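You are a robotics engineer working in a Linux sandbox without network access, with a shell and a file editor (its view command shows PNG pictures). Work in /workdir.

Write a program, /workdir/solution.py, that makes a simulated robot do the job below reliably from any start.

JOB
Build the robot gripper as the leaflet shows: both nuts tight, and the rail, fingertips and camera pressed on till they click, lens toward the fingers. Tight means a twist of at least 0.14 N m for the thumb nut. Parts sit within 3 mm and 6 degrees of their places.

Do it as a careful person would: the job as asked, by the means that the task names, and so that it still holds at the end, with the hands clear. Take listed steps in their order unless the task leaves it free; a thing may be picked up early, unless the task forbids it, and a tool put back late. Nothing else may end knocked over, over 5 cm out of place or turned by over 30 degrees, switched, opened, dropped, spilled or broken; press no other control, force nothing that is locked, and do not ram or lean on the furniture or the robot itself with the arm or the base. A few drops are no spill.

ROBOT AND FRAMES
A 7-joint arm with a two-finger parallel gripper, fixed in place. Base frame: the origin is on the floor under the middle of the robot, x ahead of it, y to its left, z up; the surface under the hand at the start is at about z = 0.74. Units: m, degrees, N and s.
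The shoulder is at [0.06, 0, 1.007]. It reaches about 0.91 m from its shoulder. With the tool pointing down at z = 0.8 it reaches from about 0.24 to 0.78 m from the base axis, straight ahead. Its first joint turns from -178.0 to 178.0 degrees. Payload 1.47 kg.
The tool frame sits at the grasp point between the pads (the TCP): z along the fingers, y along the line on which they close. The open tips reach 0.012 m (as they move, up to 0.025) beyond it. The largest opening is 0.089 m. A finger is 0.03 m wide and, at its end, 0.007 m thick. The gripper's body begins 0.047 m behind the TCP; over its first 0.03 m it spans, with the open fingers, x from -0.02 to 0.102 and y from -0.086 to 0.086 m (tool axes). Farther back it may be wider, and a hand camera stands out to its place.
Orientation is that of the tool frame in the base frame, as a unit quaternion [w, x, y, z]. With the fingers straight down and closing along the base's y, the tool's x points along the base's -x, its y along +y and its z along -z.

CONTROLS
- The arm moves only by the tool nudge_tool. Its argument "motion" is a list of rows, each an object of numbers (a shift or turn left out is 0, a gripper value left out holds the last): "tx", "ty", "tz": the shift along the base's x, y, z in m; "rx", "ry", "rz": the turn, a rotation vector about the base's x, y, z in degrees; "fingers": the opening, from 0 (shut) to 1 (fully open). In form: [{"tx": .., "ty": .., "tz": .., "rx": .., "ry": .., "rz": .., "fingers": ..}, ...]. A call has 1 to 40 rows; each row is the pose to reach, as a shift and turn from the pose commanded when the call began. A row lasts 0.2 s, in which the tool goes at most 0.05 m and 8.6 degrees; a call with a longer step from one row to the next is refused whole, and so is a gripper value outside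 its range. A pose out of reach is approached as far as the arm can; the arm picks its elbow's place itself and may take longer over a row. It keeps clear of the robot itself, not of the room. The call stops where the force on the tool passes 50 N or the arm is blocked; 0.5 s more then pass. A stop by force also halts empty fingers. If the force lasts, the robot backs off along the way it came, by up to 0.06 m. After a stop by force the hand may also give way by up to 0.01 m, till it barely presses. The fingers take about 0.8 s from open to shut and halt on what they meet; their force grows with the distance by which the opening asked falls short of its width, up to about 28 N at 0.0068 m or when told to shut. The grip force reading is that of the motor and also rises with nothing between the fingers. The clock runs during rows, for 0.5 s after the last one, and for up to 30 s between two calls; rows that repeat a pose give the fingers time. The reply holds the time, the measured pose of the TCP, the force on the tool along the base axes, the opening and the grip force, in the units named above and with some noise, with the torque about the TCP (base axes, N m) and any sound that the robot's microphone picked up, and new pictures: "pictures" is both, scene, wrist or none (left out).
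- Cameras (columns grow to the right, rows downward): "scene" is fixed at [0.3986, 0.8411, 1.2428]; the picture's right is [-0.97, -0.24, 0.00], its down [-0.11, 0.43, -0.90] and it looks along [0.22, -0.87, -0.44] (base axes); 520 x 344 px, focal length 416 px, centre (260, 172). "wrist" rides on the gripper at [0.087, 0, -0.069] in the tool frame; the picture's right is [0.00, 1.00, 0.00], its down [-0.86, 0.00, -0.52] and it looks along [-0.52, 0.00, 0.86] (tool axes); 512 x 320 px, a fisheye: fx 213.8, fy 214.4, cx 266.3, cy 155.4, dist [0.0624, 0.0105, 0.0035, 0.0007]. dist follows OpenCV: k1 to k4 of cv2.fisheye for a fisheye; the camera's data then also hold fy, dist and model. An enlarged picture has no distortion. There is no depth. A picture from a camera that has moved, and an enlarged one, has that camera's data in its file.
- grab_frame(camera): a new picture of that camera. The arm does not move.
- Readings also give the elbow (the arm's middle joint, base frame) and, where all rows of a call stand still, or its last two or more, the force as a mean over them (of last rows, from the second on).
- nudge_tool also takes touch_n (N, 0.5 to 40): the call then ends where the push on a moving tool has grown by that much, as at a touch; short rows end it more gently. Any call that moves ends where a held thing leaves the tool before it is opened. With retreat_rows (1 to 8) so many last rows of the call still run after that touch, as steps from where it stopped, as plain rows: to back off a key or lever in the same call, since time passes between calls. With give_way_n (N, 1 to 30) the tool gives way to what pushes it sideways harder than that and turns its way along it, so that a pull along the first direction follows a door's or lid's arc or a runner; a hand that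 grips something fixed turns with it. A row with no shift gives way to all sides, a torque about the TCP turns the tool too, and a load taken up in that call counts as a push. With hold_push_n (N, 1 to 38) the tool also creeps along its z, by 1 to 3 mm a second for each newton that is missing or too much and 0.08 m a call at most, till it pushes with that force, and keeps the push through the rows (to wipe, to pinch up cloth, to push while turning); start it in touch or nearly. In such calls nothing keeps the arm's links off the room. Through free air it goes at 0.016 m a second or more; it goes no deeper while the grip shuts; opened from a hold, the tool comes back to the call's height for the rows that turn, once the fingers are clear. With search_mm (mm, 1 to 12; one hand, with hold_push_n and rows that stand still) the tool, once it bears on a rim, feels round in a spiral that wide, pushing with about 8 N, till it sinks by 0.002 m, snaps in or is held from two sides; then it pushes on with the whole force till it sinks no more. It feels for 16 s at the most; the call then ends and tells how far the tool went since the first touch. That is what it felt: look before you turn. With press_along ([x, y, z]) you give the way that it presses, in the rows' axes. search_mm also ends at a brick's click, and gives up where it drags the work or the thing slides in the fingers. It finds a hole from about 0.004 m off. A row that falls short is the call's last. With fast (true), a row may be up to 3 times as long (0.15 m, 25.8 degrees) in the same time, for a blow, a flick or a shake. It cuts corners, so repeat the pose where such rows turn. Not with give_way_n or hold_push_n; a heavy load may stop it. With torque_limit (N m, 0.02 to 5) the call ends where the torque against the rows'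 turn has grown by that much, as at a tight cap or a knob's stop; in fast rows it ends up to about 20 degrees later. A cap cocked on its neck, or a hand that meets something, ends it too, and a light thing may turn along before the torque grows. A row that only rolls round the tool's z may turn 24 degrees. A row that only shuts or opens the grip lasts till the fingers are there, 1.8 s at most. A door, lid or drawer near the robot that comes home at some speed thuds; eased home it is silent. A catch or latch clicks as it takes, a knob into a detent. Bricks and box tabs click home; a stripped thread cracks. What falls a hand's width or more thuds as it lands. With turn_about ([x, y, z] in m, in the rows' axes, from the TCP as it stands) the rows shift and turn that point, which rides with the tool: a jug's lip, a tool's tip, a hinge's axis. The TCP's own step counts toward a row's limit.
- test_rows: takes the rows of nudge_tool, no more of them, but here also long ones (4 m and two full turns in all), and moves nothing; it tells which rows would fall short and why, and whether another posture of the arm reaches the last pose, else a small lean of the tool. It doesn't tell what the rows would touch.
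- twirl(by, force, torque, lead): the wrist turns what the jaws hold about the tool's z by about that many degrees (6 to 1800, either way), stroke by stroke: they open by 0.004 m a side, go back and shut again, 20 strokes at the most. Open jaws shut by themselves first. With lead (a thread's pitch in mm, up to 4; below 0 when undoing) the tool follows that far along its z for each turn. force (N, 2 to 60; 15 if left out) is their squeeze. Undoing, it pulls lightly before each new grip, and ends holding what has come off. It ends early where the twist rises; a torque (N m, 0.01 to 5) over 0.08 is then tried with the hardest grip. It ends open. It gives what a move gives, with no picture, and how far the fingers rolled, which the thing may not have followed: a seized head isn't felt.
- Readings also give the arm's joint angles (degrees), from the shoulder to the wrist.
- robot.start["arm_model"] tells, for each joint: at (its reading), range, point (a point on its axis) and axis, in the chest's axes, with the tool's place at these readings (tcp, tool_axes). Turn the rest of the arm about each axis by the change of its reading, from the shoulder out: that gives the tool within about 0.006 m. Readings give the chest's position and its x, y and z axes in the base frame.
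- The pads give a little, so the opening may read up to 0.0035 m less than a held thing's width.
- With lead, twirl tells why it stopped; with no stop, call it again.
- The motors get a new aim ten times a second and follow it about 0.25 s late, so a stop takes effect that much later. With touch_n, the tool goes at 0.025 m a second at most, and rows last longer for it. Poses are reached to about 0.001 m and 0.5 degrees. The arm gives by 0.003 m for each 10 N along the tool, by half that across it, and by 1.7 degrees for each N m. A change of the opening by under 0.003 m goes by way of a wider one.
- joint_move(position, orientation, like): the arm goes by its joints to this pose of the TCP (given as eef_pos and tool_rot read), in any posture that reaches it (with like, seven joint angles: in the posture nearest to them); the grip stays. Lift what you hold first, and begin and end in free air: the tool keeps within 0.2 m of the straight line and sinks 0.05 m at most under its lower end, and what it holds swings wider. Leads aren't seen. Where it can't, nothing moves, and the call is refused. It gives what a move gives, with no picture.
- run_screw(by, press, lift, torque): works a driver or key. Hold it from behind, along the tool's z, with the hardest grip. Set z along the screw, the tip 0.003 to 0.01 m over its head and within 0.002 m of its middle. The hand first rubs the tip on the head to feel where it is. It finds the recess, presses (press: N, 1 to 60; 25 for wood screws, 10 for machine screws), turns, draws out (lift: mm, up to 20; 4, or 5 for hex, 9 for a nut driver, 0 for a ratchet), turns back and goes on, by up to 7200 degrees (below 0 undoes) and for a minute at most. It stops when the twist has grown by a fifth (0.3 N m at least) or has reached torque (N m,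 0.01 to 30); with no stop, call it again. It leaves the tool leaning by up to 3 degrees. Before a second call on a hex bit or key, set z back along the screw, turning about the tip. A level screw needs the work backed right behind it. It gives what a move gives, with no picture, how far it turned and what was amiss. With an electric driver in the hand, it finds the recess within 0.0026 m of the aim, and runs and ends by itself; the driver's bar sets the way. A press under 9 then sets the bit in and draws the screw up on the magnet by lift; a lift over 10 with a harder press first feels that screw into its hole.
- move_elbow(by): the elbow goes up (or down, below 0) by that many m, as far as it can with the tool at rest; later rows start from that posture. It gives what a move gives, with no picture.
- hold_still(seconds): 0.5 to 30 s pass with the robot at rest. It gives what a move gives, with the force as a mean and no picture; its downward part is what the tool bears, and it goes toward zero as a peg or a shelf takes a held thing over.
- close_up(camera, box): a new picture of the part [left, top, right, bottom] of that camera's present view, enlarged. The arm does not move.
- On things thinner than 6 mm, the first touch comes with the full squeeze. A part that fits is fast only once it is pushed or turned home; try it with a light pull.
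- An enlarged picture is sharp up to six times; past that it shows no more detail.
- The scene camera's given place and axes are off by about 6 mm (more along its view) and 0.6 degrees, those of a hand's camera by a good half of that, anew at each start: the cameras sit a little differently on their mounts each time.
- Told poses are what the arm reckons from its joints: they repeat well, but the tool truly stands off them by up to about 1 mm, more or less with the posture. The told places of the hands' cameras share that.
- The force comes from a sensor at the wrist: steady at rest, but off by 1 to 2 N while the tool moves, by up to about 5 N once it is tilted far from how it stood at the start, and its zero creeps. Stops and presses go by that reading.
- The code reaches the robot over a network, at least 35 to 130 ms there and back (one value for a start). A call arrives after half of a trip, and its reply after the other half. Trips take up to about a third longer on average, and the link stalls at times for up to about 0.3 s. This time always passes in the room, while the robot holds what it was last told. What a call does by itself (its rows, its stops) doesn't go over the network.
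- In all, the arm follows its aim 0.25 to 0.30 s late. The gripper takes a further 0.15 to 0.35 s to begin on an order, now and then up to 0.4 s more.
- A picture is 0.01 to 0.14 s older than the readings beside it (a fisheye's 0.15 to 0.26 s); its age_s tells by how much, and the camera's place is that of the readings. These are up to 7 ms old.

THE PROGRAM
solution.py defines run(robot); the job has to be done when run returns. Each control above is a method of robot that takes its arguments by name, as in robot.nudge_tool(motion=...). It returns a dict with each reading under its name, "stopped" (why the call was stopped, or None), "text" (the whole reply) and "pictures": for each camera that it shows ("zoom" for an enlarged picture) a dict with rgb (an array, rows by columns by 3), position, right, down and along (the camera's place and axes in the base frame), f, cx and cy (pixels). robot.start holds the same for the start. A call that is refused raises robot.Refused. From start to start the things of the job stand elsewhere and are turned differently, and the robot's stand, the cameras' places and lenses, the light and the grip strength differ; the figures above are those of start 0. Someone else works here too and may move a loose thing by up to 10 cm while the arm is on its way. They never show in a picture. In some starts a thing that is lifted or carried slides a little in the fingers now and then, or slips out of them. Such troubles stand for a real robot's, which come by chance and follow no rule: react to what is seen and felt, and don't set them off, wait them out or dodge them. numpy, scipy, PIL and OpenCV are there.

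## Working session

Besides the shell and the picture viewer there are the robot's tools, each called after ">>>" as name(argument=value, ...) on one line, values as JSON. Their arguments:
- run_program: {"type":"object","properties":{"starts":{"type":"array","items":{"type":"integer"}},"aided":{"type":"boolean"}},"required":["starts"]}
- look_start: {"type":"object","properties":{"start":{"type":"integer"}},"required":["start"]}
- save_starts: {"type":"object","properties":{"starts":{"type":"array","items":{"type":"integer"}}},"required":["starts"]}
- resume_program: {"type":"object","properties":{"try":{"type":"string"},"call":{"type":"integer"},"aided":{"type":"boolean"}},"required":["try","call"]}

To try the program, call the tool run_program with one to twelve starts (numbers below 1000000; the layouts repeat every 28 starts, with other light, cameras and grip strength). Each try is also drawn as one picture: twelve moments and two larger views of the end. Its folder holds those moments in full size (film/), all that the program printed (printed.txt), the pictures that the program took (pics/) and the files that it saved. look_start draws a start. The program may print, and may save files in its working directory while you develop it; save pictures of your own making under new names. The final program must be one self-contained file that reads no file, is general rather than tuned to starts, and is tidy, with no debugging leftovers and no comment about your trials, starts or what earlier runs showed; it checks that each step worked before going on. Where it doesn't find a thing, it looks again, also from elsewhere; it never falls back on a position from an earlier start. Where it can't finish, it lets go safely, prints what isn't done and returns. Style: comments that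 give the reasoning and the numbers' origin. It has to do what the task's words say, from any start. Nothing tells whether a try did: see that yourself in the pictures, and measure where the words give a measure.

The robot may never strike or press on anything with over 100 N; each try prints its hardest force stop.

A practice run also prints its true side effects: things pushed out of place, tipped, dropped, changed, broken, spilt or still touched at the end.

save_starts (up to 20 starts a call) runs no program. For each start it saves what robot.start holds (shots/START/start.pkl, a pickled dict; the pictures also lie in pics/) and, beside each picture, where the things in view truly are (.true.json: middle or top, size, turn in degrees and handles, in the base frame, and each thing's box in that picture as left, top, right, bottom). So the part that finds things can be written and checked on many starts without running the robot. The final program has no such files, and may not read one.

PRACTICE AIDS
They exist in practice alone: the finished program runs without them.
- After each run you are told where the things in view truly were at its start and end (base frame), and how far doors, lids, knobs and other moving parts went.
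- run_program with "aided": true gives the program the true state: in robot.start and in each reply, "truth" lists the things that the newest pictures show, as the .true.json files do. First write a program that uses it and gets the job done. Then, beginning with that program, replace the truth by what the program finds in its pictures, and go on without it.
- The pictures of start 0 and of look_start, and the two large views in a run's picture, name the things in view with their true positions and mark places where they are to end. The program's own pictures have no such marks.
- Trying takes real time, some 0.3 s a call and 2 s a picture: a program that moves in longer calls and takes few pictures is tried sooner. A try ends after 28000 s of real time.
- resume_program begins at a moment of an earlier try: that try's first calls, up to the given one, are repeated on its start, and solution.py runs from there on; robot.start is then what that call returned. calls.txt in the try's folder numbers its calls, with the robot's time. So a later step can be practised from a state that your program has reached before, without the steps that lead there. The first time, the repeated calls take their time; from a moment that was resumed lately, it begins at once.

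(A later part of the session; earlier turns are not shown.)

View /tmp/a.png

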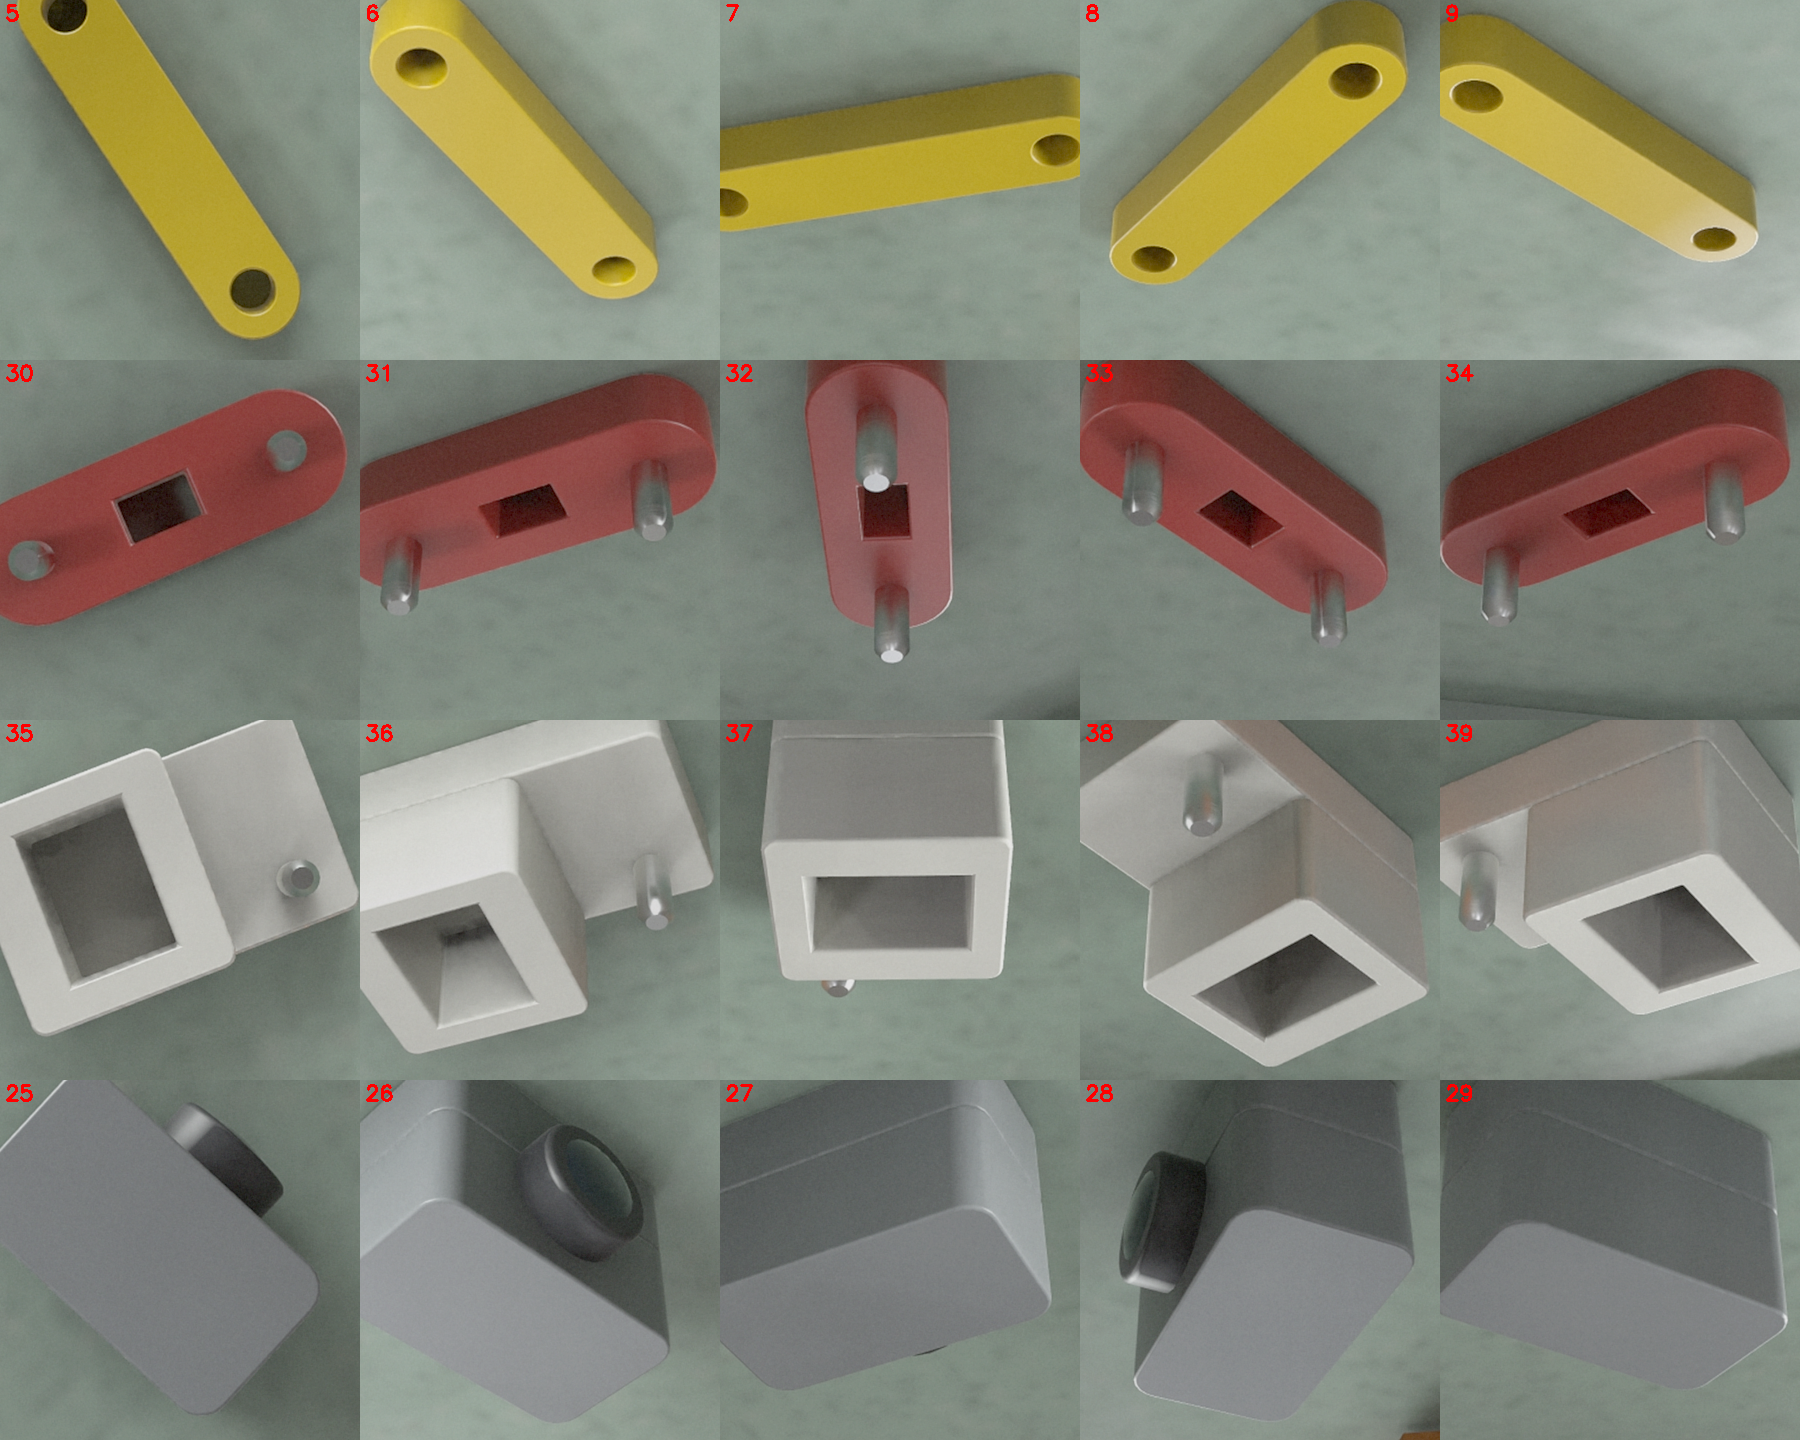

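View /tmp/b.png

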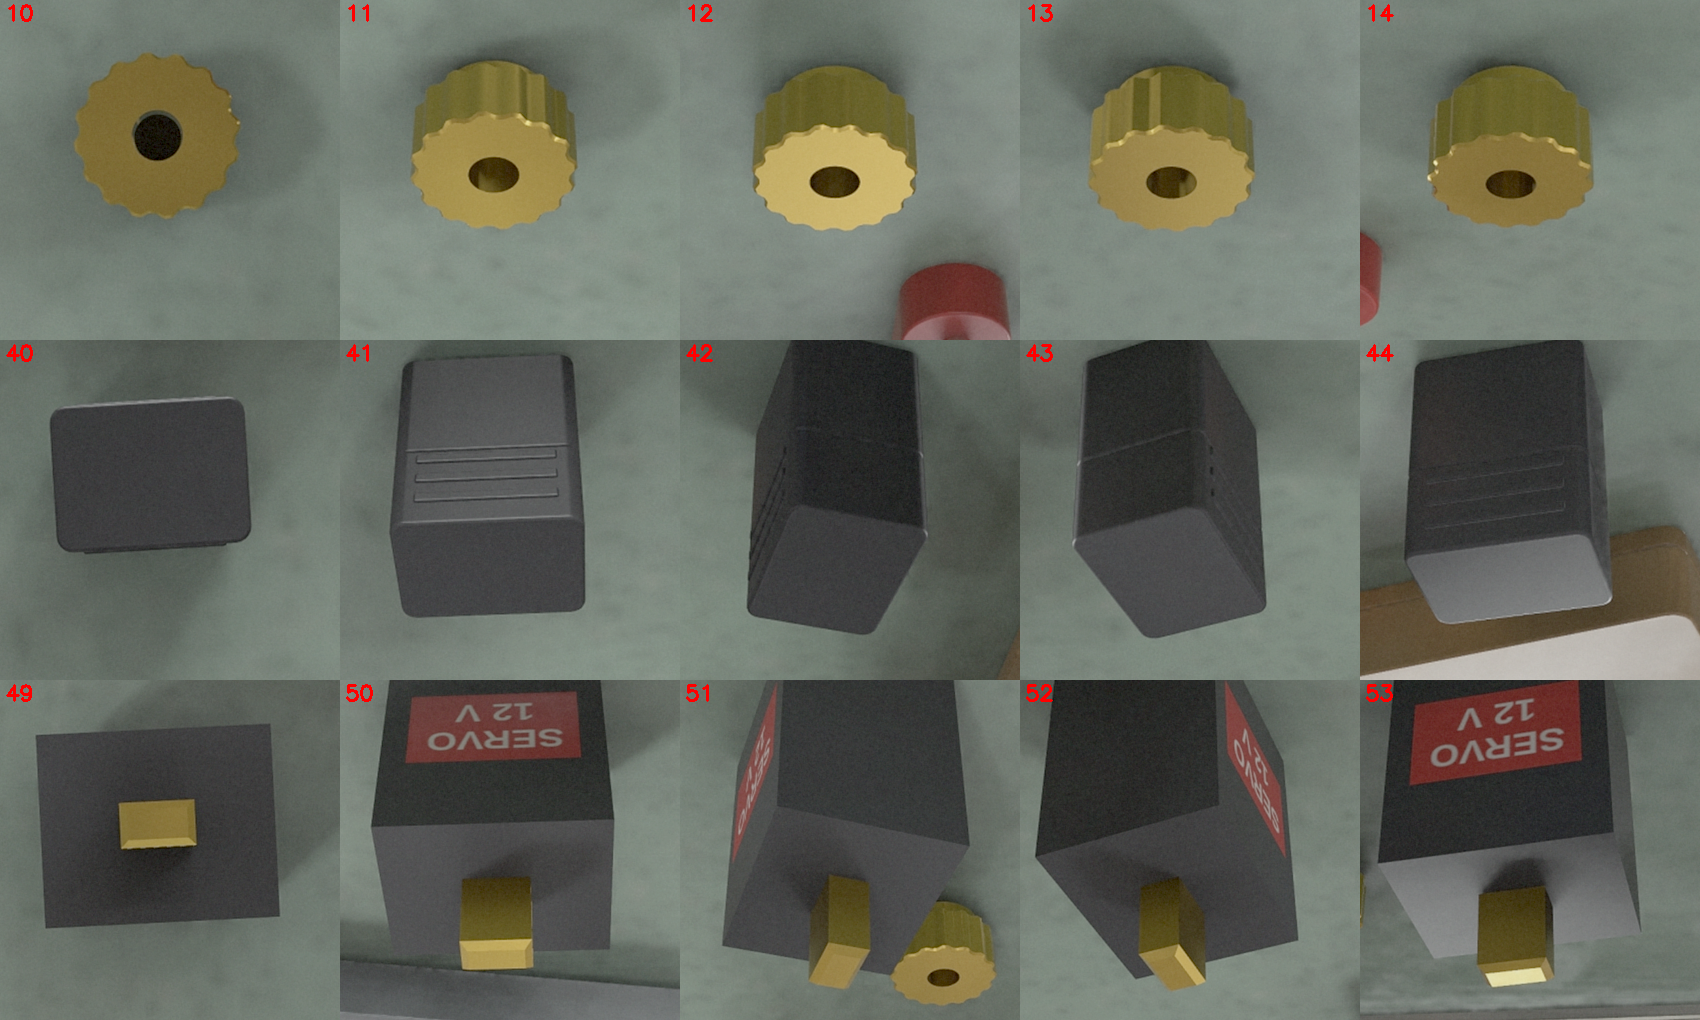

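View /tmp/c.png

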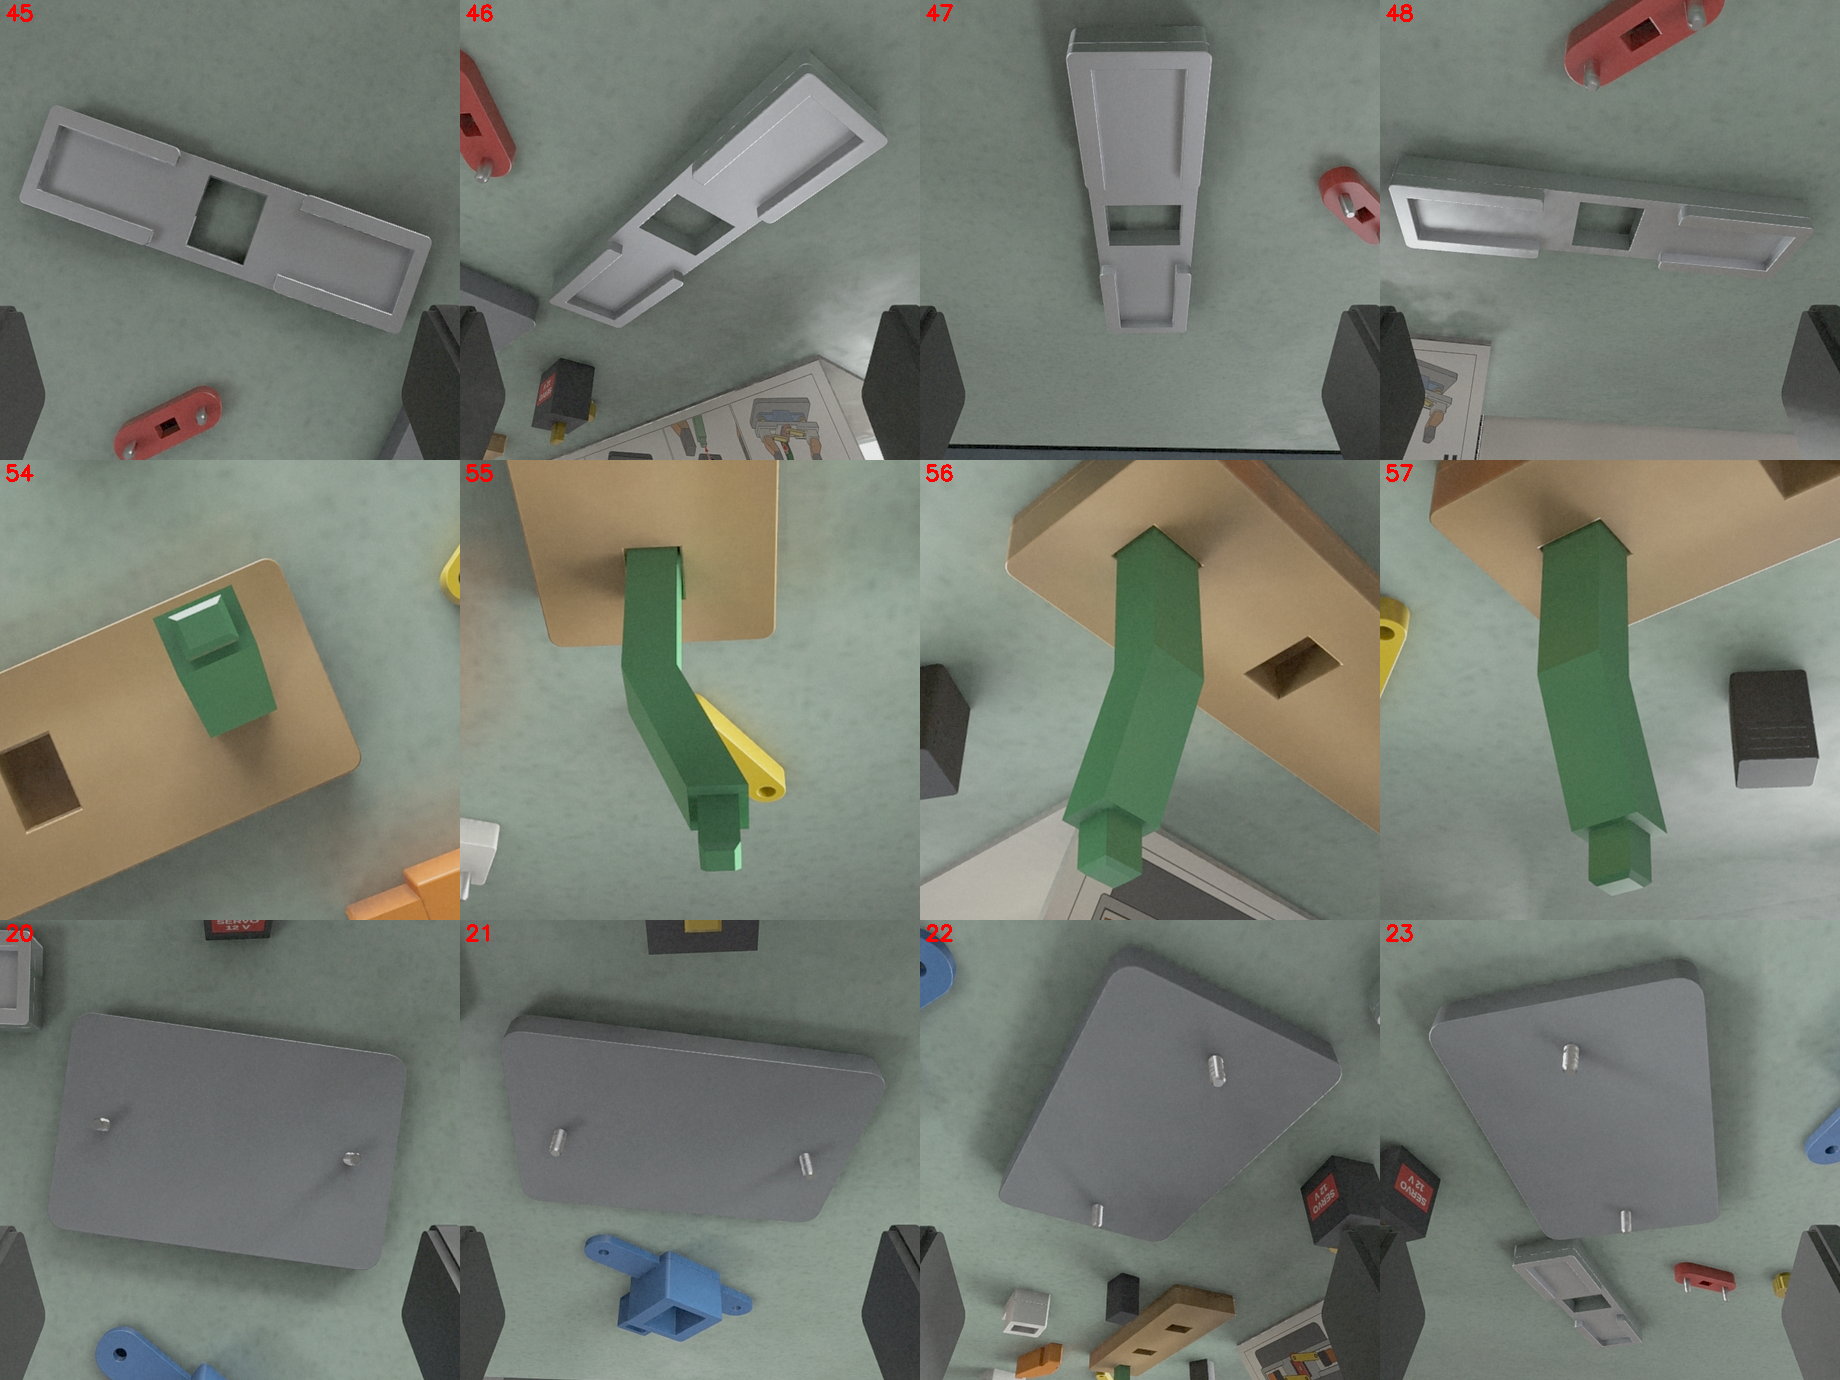

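```bash
cd /workdir
mkdir -p src; cat > src/a_geom.py <<'E'
import itertools
import math

import cv2
import numpy as np
from scipy.spatial.transform import Rotation

MM = 1e-3
UP = np.array([0.0, 0.0, 1.0])


# ---------------------------------------------------------------------------
# Rigid motions. A pose is a 4 x 4 matrix, in metres; angles are in degrees.
# ---------------------------------------------------------------------------

def pose(rot=None, at=(0, 0, 0)):
    T = np.eye(4)
    if rot is not None:
        T[:3, :3] = rot
    T[:3, 3] = at
    return T


def turn(axis, angle):
    c, s = math.cos(math.radians(angle)), math.sin(math.radians(angle))
    return np.array({'x': [[1, 0, 0], [0, c, -s], [0, s, c]],
                     'y': [[c, 0, s], [0, 1, 0], [-s, 0, c]],
                     'z': [[c, -s, 0], [s, c, 0], [0, 0, 1]]}[axis], float)


def inverse(T):
    return pose(T[:3, :3].T, -T[:3, :3].T @ T[:3, 3])


def apply(T, points):
    return np.asarray(points) @ T[:3, :3].T + T[:3, 3]


def shifted(T, by):
    return pose(T[:3, :3], T[:3, 3] + by)


def rotvec(rot):
    return Rotation.from_matrix(rot).as_rotvec()


def twisted(T, step, about):
    """T shifted by step[:3] and turned by the rotation vector step[3:] about a point."""
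    rot = Rotation.from_rotvec(step[3:]).as_matrix()
    return pose(rot @ T[:3, :3], rot @ (T[:3, 3] - about) + about + step[:3])


def angle_between(A, B):
    cosine = (np.trace(A[:3, :3].T @ B[:3, :3]) - 1) / 2
    return math.degrees(math.acos(min(1.0, max(-1.0, cosine))))


def heading(vector):
    return math.degrees(math.atan2(vector[1], vector[0]))


def unit(v):
    return v / (np.linalg.norm(v, axis=-1, keepdims=True) + 1e-12)


# ---------------------------------------------------------------------------
# Solids: unions of convex prisms, with prisms cut out of them. Sizes in mm.
# ---------------------------------------------------------------------------

def rect(width, depth, radius=0.0, at=(0, 0), steps=4):
    """Outline of a rectangle with round corners, counter-clockwise."""
    points = []
    for k, (sx, sy) in enumerate(((1, 1), (-1, 1), (-1, -1), (1, -1))):
        for a in np.radians(90 * k + np.linspace(0, 90, steps + 1 if radius else 1)):
            p = (at[0] + sx * (width / 2 - radius) + radius * math.cos(a),
                 at[1] + sy * (depth / 2 - radius) + radius * math.sin(a))
            if not points or min(math.dist(p, points[-1]), math.dist(p, points[0])) > 1e-6:
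                points.append(p)
    return points


def disc(diameter, at=(0, 0), steps=4):
    return rect(diameter, diameter, diameter / 2, at, steps)


class Prism:
    """A convex outline drawn out along an axis; without a colour it is a hollow."""
    AXES = {'z': (0, 1, 2), 'y': (0, 2, 1), 'x': (1, 2, 0)}

    def __init__(self, outline, low, high, colour=None, axis='z'):
        self.outline = np.array(outline, float) * MM
        self.low, self.high, self.colour = low * MM, high * MM, colour
        self.frame = np.eye(3)[list(self.AXES[axis])]
        self.sides = np.roll(self.outline, -1, 0) - self.outline
        self.normals = unit(self.sides[:, ::-1] * (1, -1))
        self.offsets = (self.normals * self.outline).sum(1)

    def contains(self, points):
        local = points @ self.frame.T
        inside = (local[:, 2] > self.low) & (local[:, 2] < self.high)
        inside[inside] = (local[inside, :2] @ self.normals.T < self.offsets).all(1)
        return inside

    def corners(self):
        return np.vstack([np.c_[self.outline, np.full(len(self.outline), h)]
                          for h in (self.low, self.high)]) @ self.frame

    def edges(self):
        """Each edge as its two ends, the normals of its two faces, and whether it is rounded."""
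        for i, (p, side, n) in enumerate(zip(self.outline, self.sides, self.normals)):
            before = self.normals[i - 1]
            yield np.array([(*p, self.low), (*p, self.high), (*before, 0), (*n, 0)]) @ self.frame, before @ n > 0.9
            for h, way in ((self.low, -1), (self.high, 1)):
                yield np.array([(*p, h), (*(p + side), h), (0, 0, way), (*n, 0)]) @ self.frame, False


class Solid:
    """A shape with what vision and planning need: edge points, surface points and a voxel grid."""

    def __init__(self, prisms, spacing=1.5, voxel=0.5):
        self.prisms, self.voxel = prisms, voxel * MM
        self.corners = np.vstack([p.corners() for p in prisms if p.colour])
        self.low, self.high = self.corners.min(0), self.corners.max(0)
        self.centre = (self.low + self.high) / 2
        self.radius = np.linalg.norm(self.high - self.low) / 2
        self.sample_edges(spacing * MM)
        self.grid = None

    def material(self, points):
        """For each point the number of the prism that fills it, or -1."""
        which = np.full(len(points), -1)
        for k, prism in enumerate(self.prisms):
            which[prism.contains(points)] = k if prism.colour else -1
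        return which

    def sample_edges(self, spacing):
        rows = []
        for prism in self.prisms:
            for (a, b, n1, n2), rounded in prism.edges():
                count = max(1, round(np.linalg.norm(b - a) / spacing))
                rows += [(*(a + (b - a) * (k + 0.5) / count), *unit(b - a), *n1, *n2, rounded)
                         for k in range(count)]
        rows = np.array(rows)
        # Two faces part the space round an edge into four wedges. It is a true
        # edge of the solid where one or three of them are filled.
        point, n1, n2 = rows[:, :3], rows[:, 6:9], rows[:, 9:12]
        outward, across = unit(n1 + n2), unit(n1 - n2)
        probes = (-outward, -across, across, outward)
        filled = np.stack([self.material(point + 0.05 * MM * way) >= 0 for way in probes], 1)
        keep = filled.sum(1) % 2 == 1
        self.kept = keep
        self.points, self.tangents = point[keep], rows[keep, 3:6]
        self.n1, self.n2, self.rounded, self.filled = n1[keep], n2[keep], rows[keep, 12] > 0, filled[keep]

    def facing(self, eye):
        """Which edge points face the eye (given in the solid's frame), and which of them are outline."""
        sight = eye - self.points
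        wedge = 2 * ((sight * self.n1).sum(1) > 0) + ((sight * self.n2).sum(1) > 0)
        rows = np.arange(len(wedge))
        front = ~self.filled[rows, wedge]
        outline = front & ~self.filled[rows, 3 - wedge]
        return np.where(self.rounded, outline, front), outline

    def voxels(self):
        if self.grid is None:
            axes = [np.arange(a + self.voxel / 2, b, self.voxel) for a, b in zip(self.low, self.high)]
            grid = np.zeros([len(a) for a in axes], bool)
            for prism in self.prisms:
                order = prism.frame.argmax(1)
                u, v, w = (axes[k] for k in order)
                # Half a voxel is shaved off, so that a line of sight along a face stays free.
                shave = self.voxel * (0.5 if prism.colour else -0.5)
                plane = np.stack(np.meshgrid(u, v, indexing='ij'), -1)
                inside = (plane @ prism.normals.T < prism.offsets - shave).all(-1)
                block = inside[..., None] & (w > prism.low + shave) & (w < prism.high - shave)
                grid[block.transpose(np.argsort(order))] = bool(prism.colour)
            self.grid = np.pad(grid, 1)
        return self.grid

    def occupies(self, points):
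        grid = self.voxels()
        index = np.clip(((points - self.low) / self.voxel + 1).astype(int), 0, np.array(grid.shape) - 1)
        return grid[index[..., 0], index[..., 1], index[..., 2]]

    def hides(self, points, eye):
        """Which of the points (in the solid's frame) it hides from the eye."""
        way = unit(eye - points) + 1e-9
        a, b = (self.low - points) / way, (self.high - points) / way
        near = np.maximum(np.minimum(a, b).max(1), self.voxel)
        far = np.minimum(np.maximum(a, b).min(1), np.linalg.norm(eye - points, axis=1))
        hidden = far > near
        if hidden.any():
            along = near[hidden, None] + (far - near)[hidden, None] * np.linspace(0, 1, 28) ** 1.5
            hidden[hidden] = self.occupies(points[hidden, None] + along[..., None] * way[hidden, None]).any(1)
        return hidden
E
cat > dev/cam0.py <<'E'
import pickle,numpy as np
from scipy.spatial.transform import Rotation as Rot
L=pickle.load(open('/workdir/runs/007_start13/log.pkl','rb'))
P=[];A=[]
for l in L:
    q=l['r']['tool_rot'];R=Rot.from_quat([q[1],q[2],q[3],q[0]]).as_matrix();p=l['pic']
    P.append(R.T@(p['position']-l['r']['eef_pos']));A.append(R.T@np.c_[p['right'],p['down'],p['along']])
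print(np.mean(P,0),np.std(P,0),np.mean(A,0),np.std(A,0))
print([(l['pic']['f'],l['pic']['cx'],l['pic']['cy']) for l in L[::5]])
E
python3 dev/cam0.py
```

```text
[ 8.67685003e-02 -6.16557076e-05 -6.88389847e-02] [0.00055437 0.00054771 0.00022145] [[-7.44492835e-04 -8.55877749e-01 -5.17183857e-01]
 [ 1.00000429e+00 -5.54383455e-04 -5.39786066e-04]
 [ 1.53445624e-04 -5.17181683e-01  8.55877881e-01]] [[7.60435254e-04 5.34603199e-04 8.94375018e-04]
 [3.30614713e-05 9.19098231e-04 9.44804313e-04]
 [1.06793751e-03 8.89515921e-04 5.39746899e-04]]
[(491.7, 258.3, 258.4), (1276.0, 257.9, 258.3), (1276.0, 257.9, 258.3), (806.2, 259.2, 259.6), (491.7, 258.3, 258.4), (1276.0, 257.9, 258.3), (1276.0, 257.9, 258.3), (1228.6, 260.6, 261.2), (1276.0, 257.9, 258.3), (491.7, 258.3, 258.4), (1097.6, 260.1, 260.7), (950.1, 259.8, 260.1)]
```

```bash
cd /workdir; cat >> dev/cam0.py <<'E'
np.set_printoptions(precision=2,suppress=True,linewidth=200)
A0=np.mean(A,0);P0=np.mean(P,0)
for i,l in enumerate(L[:22]):
    q=l['r']['tool_rot'];R=Rot.from_quat([q[1],q[2],q[3],q[0]]).as_matrix()
    print(i,(P[i]-P0)*1e3,R@(P[i]-P0)*1e3,np.degrees(Rot.from_matrix(A[i]@A0.T).as_rotvec()),l['r']['joint angles'])
for i in range(0,28,3):
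    s=pickle.load(open(f'/workdir/shots/{i}/start.pkl','rb'));p=s['pictures']['wrist']
    q=s['tool_rot'];R=Rot.from_quat([q[1],q[2],q[3],q[0]]).as_matrix()
    print(i,R.T@(p['position']-s['eef_pos'])*1e3,np.degrees(Rot.from_matrix(R.T@np.c_[p['right'],p['down'],p['along']]@A0.T).as_rotvec()))
E
python3 dev/cam0.py | tail -32
```

```text
0 [-0.46 -0.3   0.1 ] [-0.38  0.24 -0.32] [ 0.01 -0.03 -0.01] [45.6, -52.6, -58.3, 174.9, -85.5, 31.5, 53.2]
1 [-0.03 -0.59  0.11] [-0.15  0.57 -0.09] [-0.03 -0.06 -0.01] [16.2, 5.7, -6.7, 127.4, 0.7, 60.9, -0.7]
2 [ 0.72  0.15 -0.36] [-0.26  0.76  0.11] [ 0.12  0.08 -0.01] [45.6, -15.2, -18.3, 153.3, -33.9, 45.8, -66.6]
3 [-0.47  0.47  0.33] [-0.36  0.63 -0.16] [-0.09  0.03  0.02] [-28.8, -15.3, 20.8, 153.0, 34.3, 46.3, 66.3]
4 [0.43 0.97 0.01] [-0.38  0.97 -0.18] [0.06 0.03 0.08] [37.0, -44.5, -37.7, 176.8, -63.5, 30.0, -123.1]
5 [-0.69 -0.53 -0.25] [-0.48  0.75 -0.15] [-0.09 -0.07  0.04] [51.4, -9.9, -60.3, 169.7, 41.9, -21.1, -33.8]
6 [-0.56 -0.42 -0.07] [-0.35  0.58  0.2 ] [-0.1   0.02 -0.02] [30.9, 24.2, -54.7, 122.6, 22.3, 59.4, -16.9]
7 [ 0.64 -0.31 -0.07] [-0.3   0.64 -0.14] [ 0.   -0.01 -0.  ] [-3.3, 1.4, -7.8, 144.8, -33.1, 34.9, -72.6]
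8 [-0.2   0.88  0.16] [-0.51  0.75 -0.09] [-0.    0.05  0.06] [-16.7, 1.4, -13.9, 144.8, 33.8, 35.2, 72.0]
9 [ 0.79  0.27 -0.08] [-0.51  0.62 -0.24] [ 0.05  0.07 -0.01] [-77.7, -13.7, 74.7, 161.7, 60.4, 1.7, 149.8]
10 [-0.16 -0.81  0.14] [-0.5   0.64 -0.2 ] [-0.04 -0.08 -0.07] [32.7, 6.6, 0.1, 156.4, -1.0, -14.1, 0.8]
11 [-0.13 -0.62 -0.01] [-0.44  0.45  0.04] [ 0.06 -0.04  0.  ] [32.8, 28.1, 0.3, 102.0, -0.2, 63.7, 0.1]
12 [0.5 0.4 0.2] [-0.09  0.57 -0.35] [-0.   -0.02 -0.05] [12.0, 16.4, 30.6, 126.6, -41.3, 42.9, -70.1]
13 [-0.59  0.36  0.3 ] [-0.5   0.55 -0.09] [-0.03  0.07  0.02] [47.7, 15.8, -24.1, 126.5, 38.9, 42.2, 71.3]
14 [ 0.13  0.6  -0.16] [-0.4   0.48  0.09] [-0.04  0.07  0.01] [108.4, 19.5, -64.2, 144.7, 58.6, 8.8, 148.9]
15 [-0.63 -0.69 -0.29] [-0.23  0.95 -0.08] [ 0.01 -0.09 -0.1 ] [-4.6, 9.2, -35.0, 152.8, -36.5, -14.2, 31.8]
16 [-0.23 -0.19  0.17] [-0.13  0.29 -0.11] [ 0.01 -0.1  -0.03] [-27.4, 29.0, -4.7, 100.3, 2.7, 64.7, -1.8]
17 [ 0.79 -0.5  -0.1 ] [-0.34  0.86 -0.16] [-0.04 -0.02 -0.02] [-45.4, 16.2, 23.5, 125.3, -38.3, 42.6, -72.2]
18 [-0.11  0.37  0.23] [-0.09  0.4  -0.18] [-0.02  0.09  0.01] [-13.8, 16.7, -27.1, 125.1, 39.5, 43.4, 71.5]
19 [ 0.68  0.42 -0.38] [-0.3   0.83  0.07] [ 0.04  0.07 -0.02] [-105.3, 21.6, 69.7, 141.1, -74.8, 20.9, -110.6]
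20 [-0.28 -0.62  0.17] [-0.22  0.6  -0.29] [-0.08 -0.13  0.04] [-66.7, -20.1, 79.5, 144.6, 63.6, 15.9, -47.6]
21 [-0.46 -0.72 -0.07] [-0.51  0.67  0.17] [ 0.03 -0.02 -0.03] [6.7, 39.6, 0.1, 72.8, -0.1, 81.3, 0.2]
0 [ 87.5  -0.1 -68.5] [-0.05 -0.06 -0.08]
3 [ 86.4    0.71 -68.5 ] [-0.03 -0.   -0.13]
6 [ 87.5  -0.6 -68.8] [-0.03 -0.03 -0.03]
9 [ 86.96  -0.26 -68.57] [-0.05  0.01 -0.05]
12 [ 86.17  -0.69 -68.37] [ 0.    0.11 -0.04]
15 [ 85.7   0.6 -68.6] [-0.08  0.   -0.09]
18 [ 87.   -0.9 -68.4] [ 0.02 -0.11 -0.06]
21 [ 87.5   0.4 -68.7] [0.08 0.06 0.01]
24 [ 87.4    0.07 -68.7 ] [-0.1  -0.09  0.04]
27 [ 87.74   0.42 -68.12] [-0.04  0.02 -0.01]
```

```bash
cd /workdir; cat > src/c_view.py <<'E'


# ---------------------------------------------------------------------------
# Pictures, and fitting a solid's edges to them
# ---------------------------------------------------------------------------

# The hand camera in the tool frame as the data sheet gives it: right, down, along, place.
NOMINAL_MOUNT = pose(np.array([[0, 1, 0], [-0.8559, 0, -0.5172], [-0.5172, 0, 0.8559]]).T, (0.0868, 0, -0.0688))


def told_tool(picture):
    axes = np.c_[picture['right'], picture['down'], picture['along']]
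    return pose(Rotation.from_matrix(axes).as_matrix(), picture['position']) @ inverse(NOMINAL_MOUNT)


class View:
    """An enlarged (distortion-free) picture of the hand camera."""

    def __init__(self, picture, mount):
        self.tool = told_tool(picture)
        self.f, self.middle = picture['f'], np.array([picture['cx'], picture['cy']]) - 0.5
        self.size = np.array(picture['rgb'].shape[1::-1])
        # On a logarithmic scale an edge is as strong in shadow as in full light.
        self.log = np.log(picture['rgb'].astype(np.float32) + 12)
        self.blurred = {}
        self.place(mount)

    def place(self, mount):
        self.camera = self.tool @ mount
        self.eye = self.camera[:3, 3]

    def project(self, points):
        local = (points - self.eye) @ self.camera[:3, :3]
        depth = np.maximum(local[..., 2:], 0.01)
        return local[..., :2] / depth * self.f + self.middle

    def sight(self, pixels):
        rays = (np.asarray(pixels, float) - self.middle) / self.f
        return np.concatenate([rays, np.ones_like(rays[..., :1])], -1) @ self.camera[:3, :3].T

    def onto(self, pixels, height):
        way = self.sight(pixels)
        return self.eye + way * (height - self.eye[2]) / np.minimum(way[..., 2:], -0.05)

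    def within(self, pixels, margin=3):
        return ((pixels > margin) & (pixels < self.size - 1 - margin)).all(-1)

    def smooth(self, sigma):
        if sigma not in self.blurred:
            self.blurred[sigma] = cv2.GaussianBlur(self.log, (0, 0), sigma)
        return self.blurred[sigma]


def lookup(image, pixels):
    flat = pixels.reshape(-1, pixels.shape[-2], 2).astype(np.float32)
    values = cv2.remap(image, flat, None, cv2.INTER_LINEAR, borderMode=cv2.BORDER_REPLICATE)
    return values.reshape(pixels.shape[:-1] + image.shape[2:])


def contrast(step):
    """The size of a step in log colour. A change of hue counts more: shadows and gloss have little."""
    grey = step.mean(-1, keepdims=True)
    return np.sqrt(grey[..., 0] ** 2 + 2.0 * ((step - grey) ** 2).sum(-1))


def seen_edges(view, solid, T, others=()):
    """Numbers of the solid's edge points that the view should show; others are (solid, pose) pairs."""
    eye = apply(inverse(T), view.eye)
    front, _ = solid.facing(eye)
    index = np.flatnonzero(front & view.within(view.project(apply(T, solid.points))))
    index = index[~solid.hides(solid.points[index], eye)]
    for other, place in others:
        back = inverse(place)
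        index = index[~other.hides(apply(back @ T, solid.points[index]), apply(back, view.eye))]
    return index


def match_edges(view, points, tangents, reach):
    """Look across each projected edge point, up to reach (m) either way, for the picture's edge.

    Returns the pixel found, the edge's normal in the picture, and a weight for its clearness.
    """
    pixels = view.project(points)
    along = view.project(points + MM * tangents) - pixels
    scale = view.f / np.linalg.norm(points - view.eye, axis=1)
    side_on = np.linalg.norm(along, axis=1) / (scale * MM)
    along = unit(along)
    normal = along[:, ::-1] * (1, -1)
    span = max(2.5, reach * np.median(scale))
    stride = max(0.5, span / 16)
    offsets = np.arange(-math.ceil(span / stride) - 2, math.ceil(span / stride) + 3) * stride
    image = view.smooth(1.0 if stride < 1.5 else 2.0)
    line = pixels[:, None] + offsets[:, None] * normal[:, None]
    profile = sum(lookup(image, line + k * along[:, None]) for k in (-2, 0, 2)) / 3
    slope = contrast(profile[:, 2:] - profile[:, :-2]) / (2 * min(stride, 1.5))
    left, mid, right = slope[:, :-2], slope[:, 1:-1], slope[:, 2:]
    offsets = offsets[2:-2]
    peak = (mid >= left) & (mid > right)
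    merit = peak * mid / (mid + 0.03) * np.exp(-(offsets / span) ** 2)
    rows, best = np.arange(len(points)), merit.argmax(1)
    a, b, c = left[rows, best], mid[rows, best], right[rows, best]
    offset = offsets[best] + stride * np.clip((a - c) / np.minimum(2 * (a - 2 * b + c), -1e-9), -0.5, 0.5)
    # Picture grain alone makes slopes of about 0.006 a pixel.
    weight = peak[rows, best] * np.clip((b - 0.006) / 0.02, 0, 1) * np.clip(side_on * 3 - 0.5, 0, 1)
    return pixels + offset[:, None] * normal, normal, weight
E
cat > dev/shapes.py <<'E'
# parametric shapes for measuring
def sh_foot(d):
    return [Prism(rect(d['w'],d['d'],d['r']),0,d['h'],'grey')]+[Prism(disc(d['sd'],(s*d['sx'],0)),d['h'],d['sh'],'steel') for s in(1,-1)]
def sh_housing(d):
    return [Prism(rect(d['L'],d['ew'],d['ew']/2,steps=6),0,d['eh'],'blue'),Prism(rect(d['w'],d['d'],d['r']),0,d['h'],'blue'),
      Prism(rect(d['bw'],d['by']-10,1,(0,(d['by']+10)/2)),0,d['bh'],'blue'),
      Prism(rect(d['pw'],d['pd']),d['pz'],40),Prism(rect(d['sw'],d['sd'],0,(0,d['sy'])),d['sz'],40)]+[Prism(disc(d['hd'],(s*d['hx'],0)),-1,9) for s in(1,-1)]
def sh_nut(d):
    return [Prism(disc(d['D'],steps=6),d['z0'],d['h'],'brass'),Prism(disc(d['D2'],steps=6),0,d['z0'],'brass'),Prism(disc(d['hd']),-1,20)]
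def sh_motor(d):
    return [Prism(rect(d['w'],d['d']),0,d['h'],'black'),Prism(rect(d['sw'],d['sd']),d['h'],d['sh'],'brass')]
def sh_rail(d):
    return [Prism(rect(d['L'],d['W'],d['r']),0,d['h'],'steel')]+[Prism(rect(d['L']/2-d['x0'],d['W'],d['r2'],(s*(d['L']/2+d['x0'])/2,0)),d['h'],d['H'],'steel') for s in (1,-1)]+[
      Prism(rect(d['cL'],d['cW']),d['h'],20),Prism(rect(d['pw'],d['pd']),-1,20)]
def sh_crank(d):
    return [Prism(rect(d['w'],d['L'],d['w']/2,steps=5),0,d['h'],'red'),Prism(rect(d['pw'],d['pd']),-1,20)]+[Prism(disc(d['D'],(0,s*d['y'])),d['h'],d['H'],'steel') for s in(1,-1)]
def sh_slider(d):
    return [Prism(rect(d['L'],d['W'],d['r']),0,d['h'],'white'),Prism(rect(d['bw'],d['W'],d['r'],(d['L']/2-d['bw']/2,0)),d['h'],d['H'],'white'),
      Prism(rect(d['pw'],d['pd'],0,(d['px'],0)),d['pz'],40),Prism(disc(d['D'],(d['x'],d['y'])),d['h'],d['ph'],'steel')]
def sh_link(d):
    return [Prism(rect(d['L'],d['w'],d['w']/2,steps=5),0,d['h'],'yellow')]+[Prism(disc(d['D'],(s*d['x'],0)),-1,20) for s in(1,-1)]
def sh_finger(d):
    return [Prism([(d['xa'],d['z0']),(d['xb'],d['z0']),(d['xc'],d['zc']),(d['xd'],d['z1']),(d['xe'],d['z1']),(d['xf'],d['zf'])],-d['t']/2,d['t']/2,'orange','y'),
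      Prism(rect(d['pw'],d['pd']),0,d['z0'],'orange'),Prism(rect(d['tw'],d['td'],0,(d['tx'],0)),d['z1'],d['H'],'orange')]
def sh_fingertip(d):
    return [Prism(rect(d['w'],d['d'],d['r']),0,d['h'],'black')]
def sh_post(d):
    a=d['d']/2
    return [Prism(rect(d['w'],d['d']),0,d['z0'],'green'),Prism([(-a,d['z0']),(a,d['z0']),(d['y']+d['d2']/2,d['z1']),(d['y']-d['d2']/2,d['z1'])],-d['w']/2,d['w']/2,'green','x'),
      Prism(rect(d['tw'],d['td'],0,(0,d['ty'])),d['z1'],d['H'],'green')]
def sh_camera(d):
    return [Prism(rect(d['w'],d['d'],d['r']),0,d['h'],'grey'),Prism(disc(d['D'],(0,d['z'])),-d['y'],-d['d']/2,'black','y')]
DIM=dict(
 foot=dict(w=170,d=110,r=10,h=14,sd=6,sx=62,sh=29),
 housing=dict(L=150,ew=26,eh=6,w=46,d=50,r=3,h=36,bw=26,by=53,bh=26,pw=29,pd=35,pz=6,sw=17,sd=15,sy=41,sz=6,hd=7,hx=62),
 nut=dict(D=21.4,D2=16,z0=3,h=14,hd=6.4),
 motor=dict(w=27.6,d=33.6,h=40,sw=6,sd=10,sh=53),
 rail=dict(L=184,W=47,r=4,r2=2,h=10,H=16,x0=30,cL=170,cW=31,pw=29,pd=35),
 crank=dict(w=18,L=54,h=10,pw=7,pd=11,D=5,y=18,H=20.5),
 slider=dict(L=48,W=30,r=2,h=10,bw=27,H=28,pw=15,pd=19,px=10.5,pz=10,D=5,x=-15,y=8,ph=20),
 link=dict(L=59,w=13,h=8,D=6.2,x=23),
 finger=dict(xa=-11,xb=11,xc=12,zc=38,xd=-3,xe=-21,xf=-21,zf=58,z0=18,z1=68,t=20,pw=15,pd=18,tw=8,td=12,tx=-12,H=84),
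 fingertip=dict(w=18,d=24,r=2,h=32),
 post=dict(w=16,d=12,d2=12,z0=46,z1=82,y=14,ty=14,tw=10,td=8,H=94),
 camera=dict(w=42,d=24,r=4,h=30,D=16,z=17,y=18))
E
cat > dev/rect.py <<'E'
import pickle,sys
exec(open('/workdir/src/a_geom.py').read()+open('/workdir/src/c_view.py').read())
L=pickle.load(open('/workdir/runs/007_start13/log.pkl','rb'))
def ortho(i,z,hw,hh,s):
    l=L[i];v=View(l['pic'],NOMINAL_MOUNT);t=l['t']
    T=pose(turn('z',t['yaw']),(*t['centre'][:2],0.74+z*MM))
    u,w=np.meshgrid(np.arange(-hw*s,hw*s)/s,-np.arange(-hh*s,hh*s)/s)
    im=lookup(np.ascontiguousarray(l['pic']['rgb'][:,:,::-1]),v.project(apply(T,np.stack([u,w,0*u],-1)*MM)))
    im=(255*(im/255.)**0.7).astype(np.uint8)
    for k in range(-100,101,10):
        for m in range(-100,101,10): cv2.circle(im,(int((k+hw)*s),int((hh-m)*s)),2 if k or m else 4,(0,0,255),-1)
    return im
a=np.hstack([ortho(15,20,30,50,5),ortho(35,28,35,50,5),ortho(25,30,30,50,5),ortho(0,36,85,50,5)])
cv2.imwrite('/tmp/a.png',a)
E
python3 dev/rect.py
```

```text
(no output)
```

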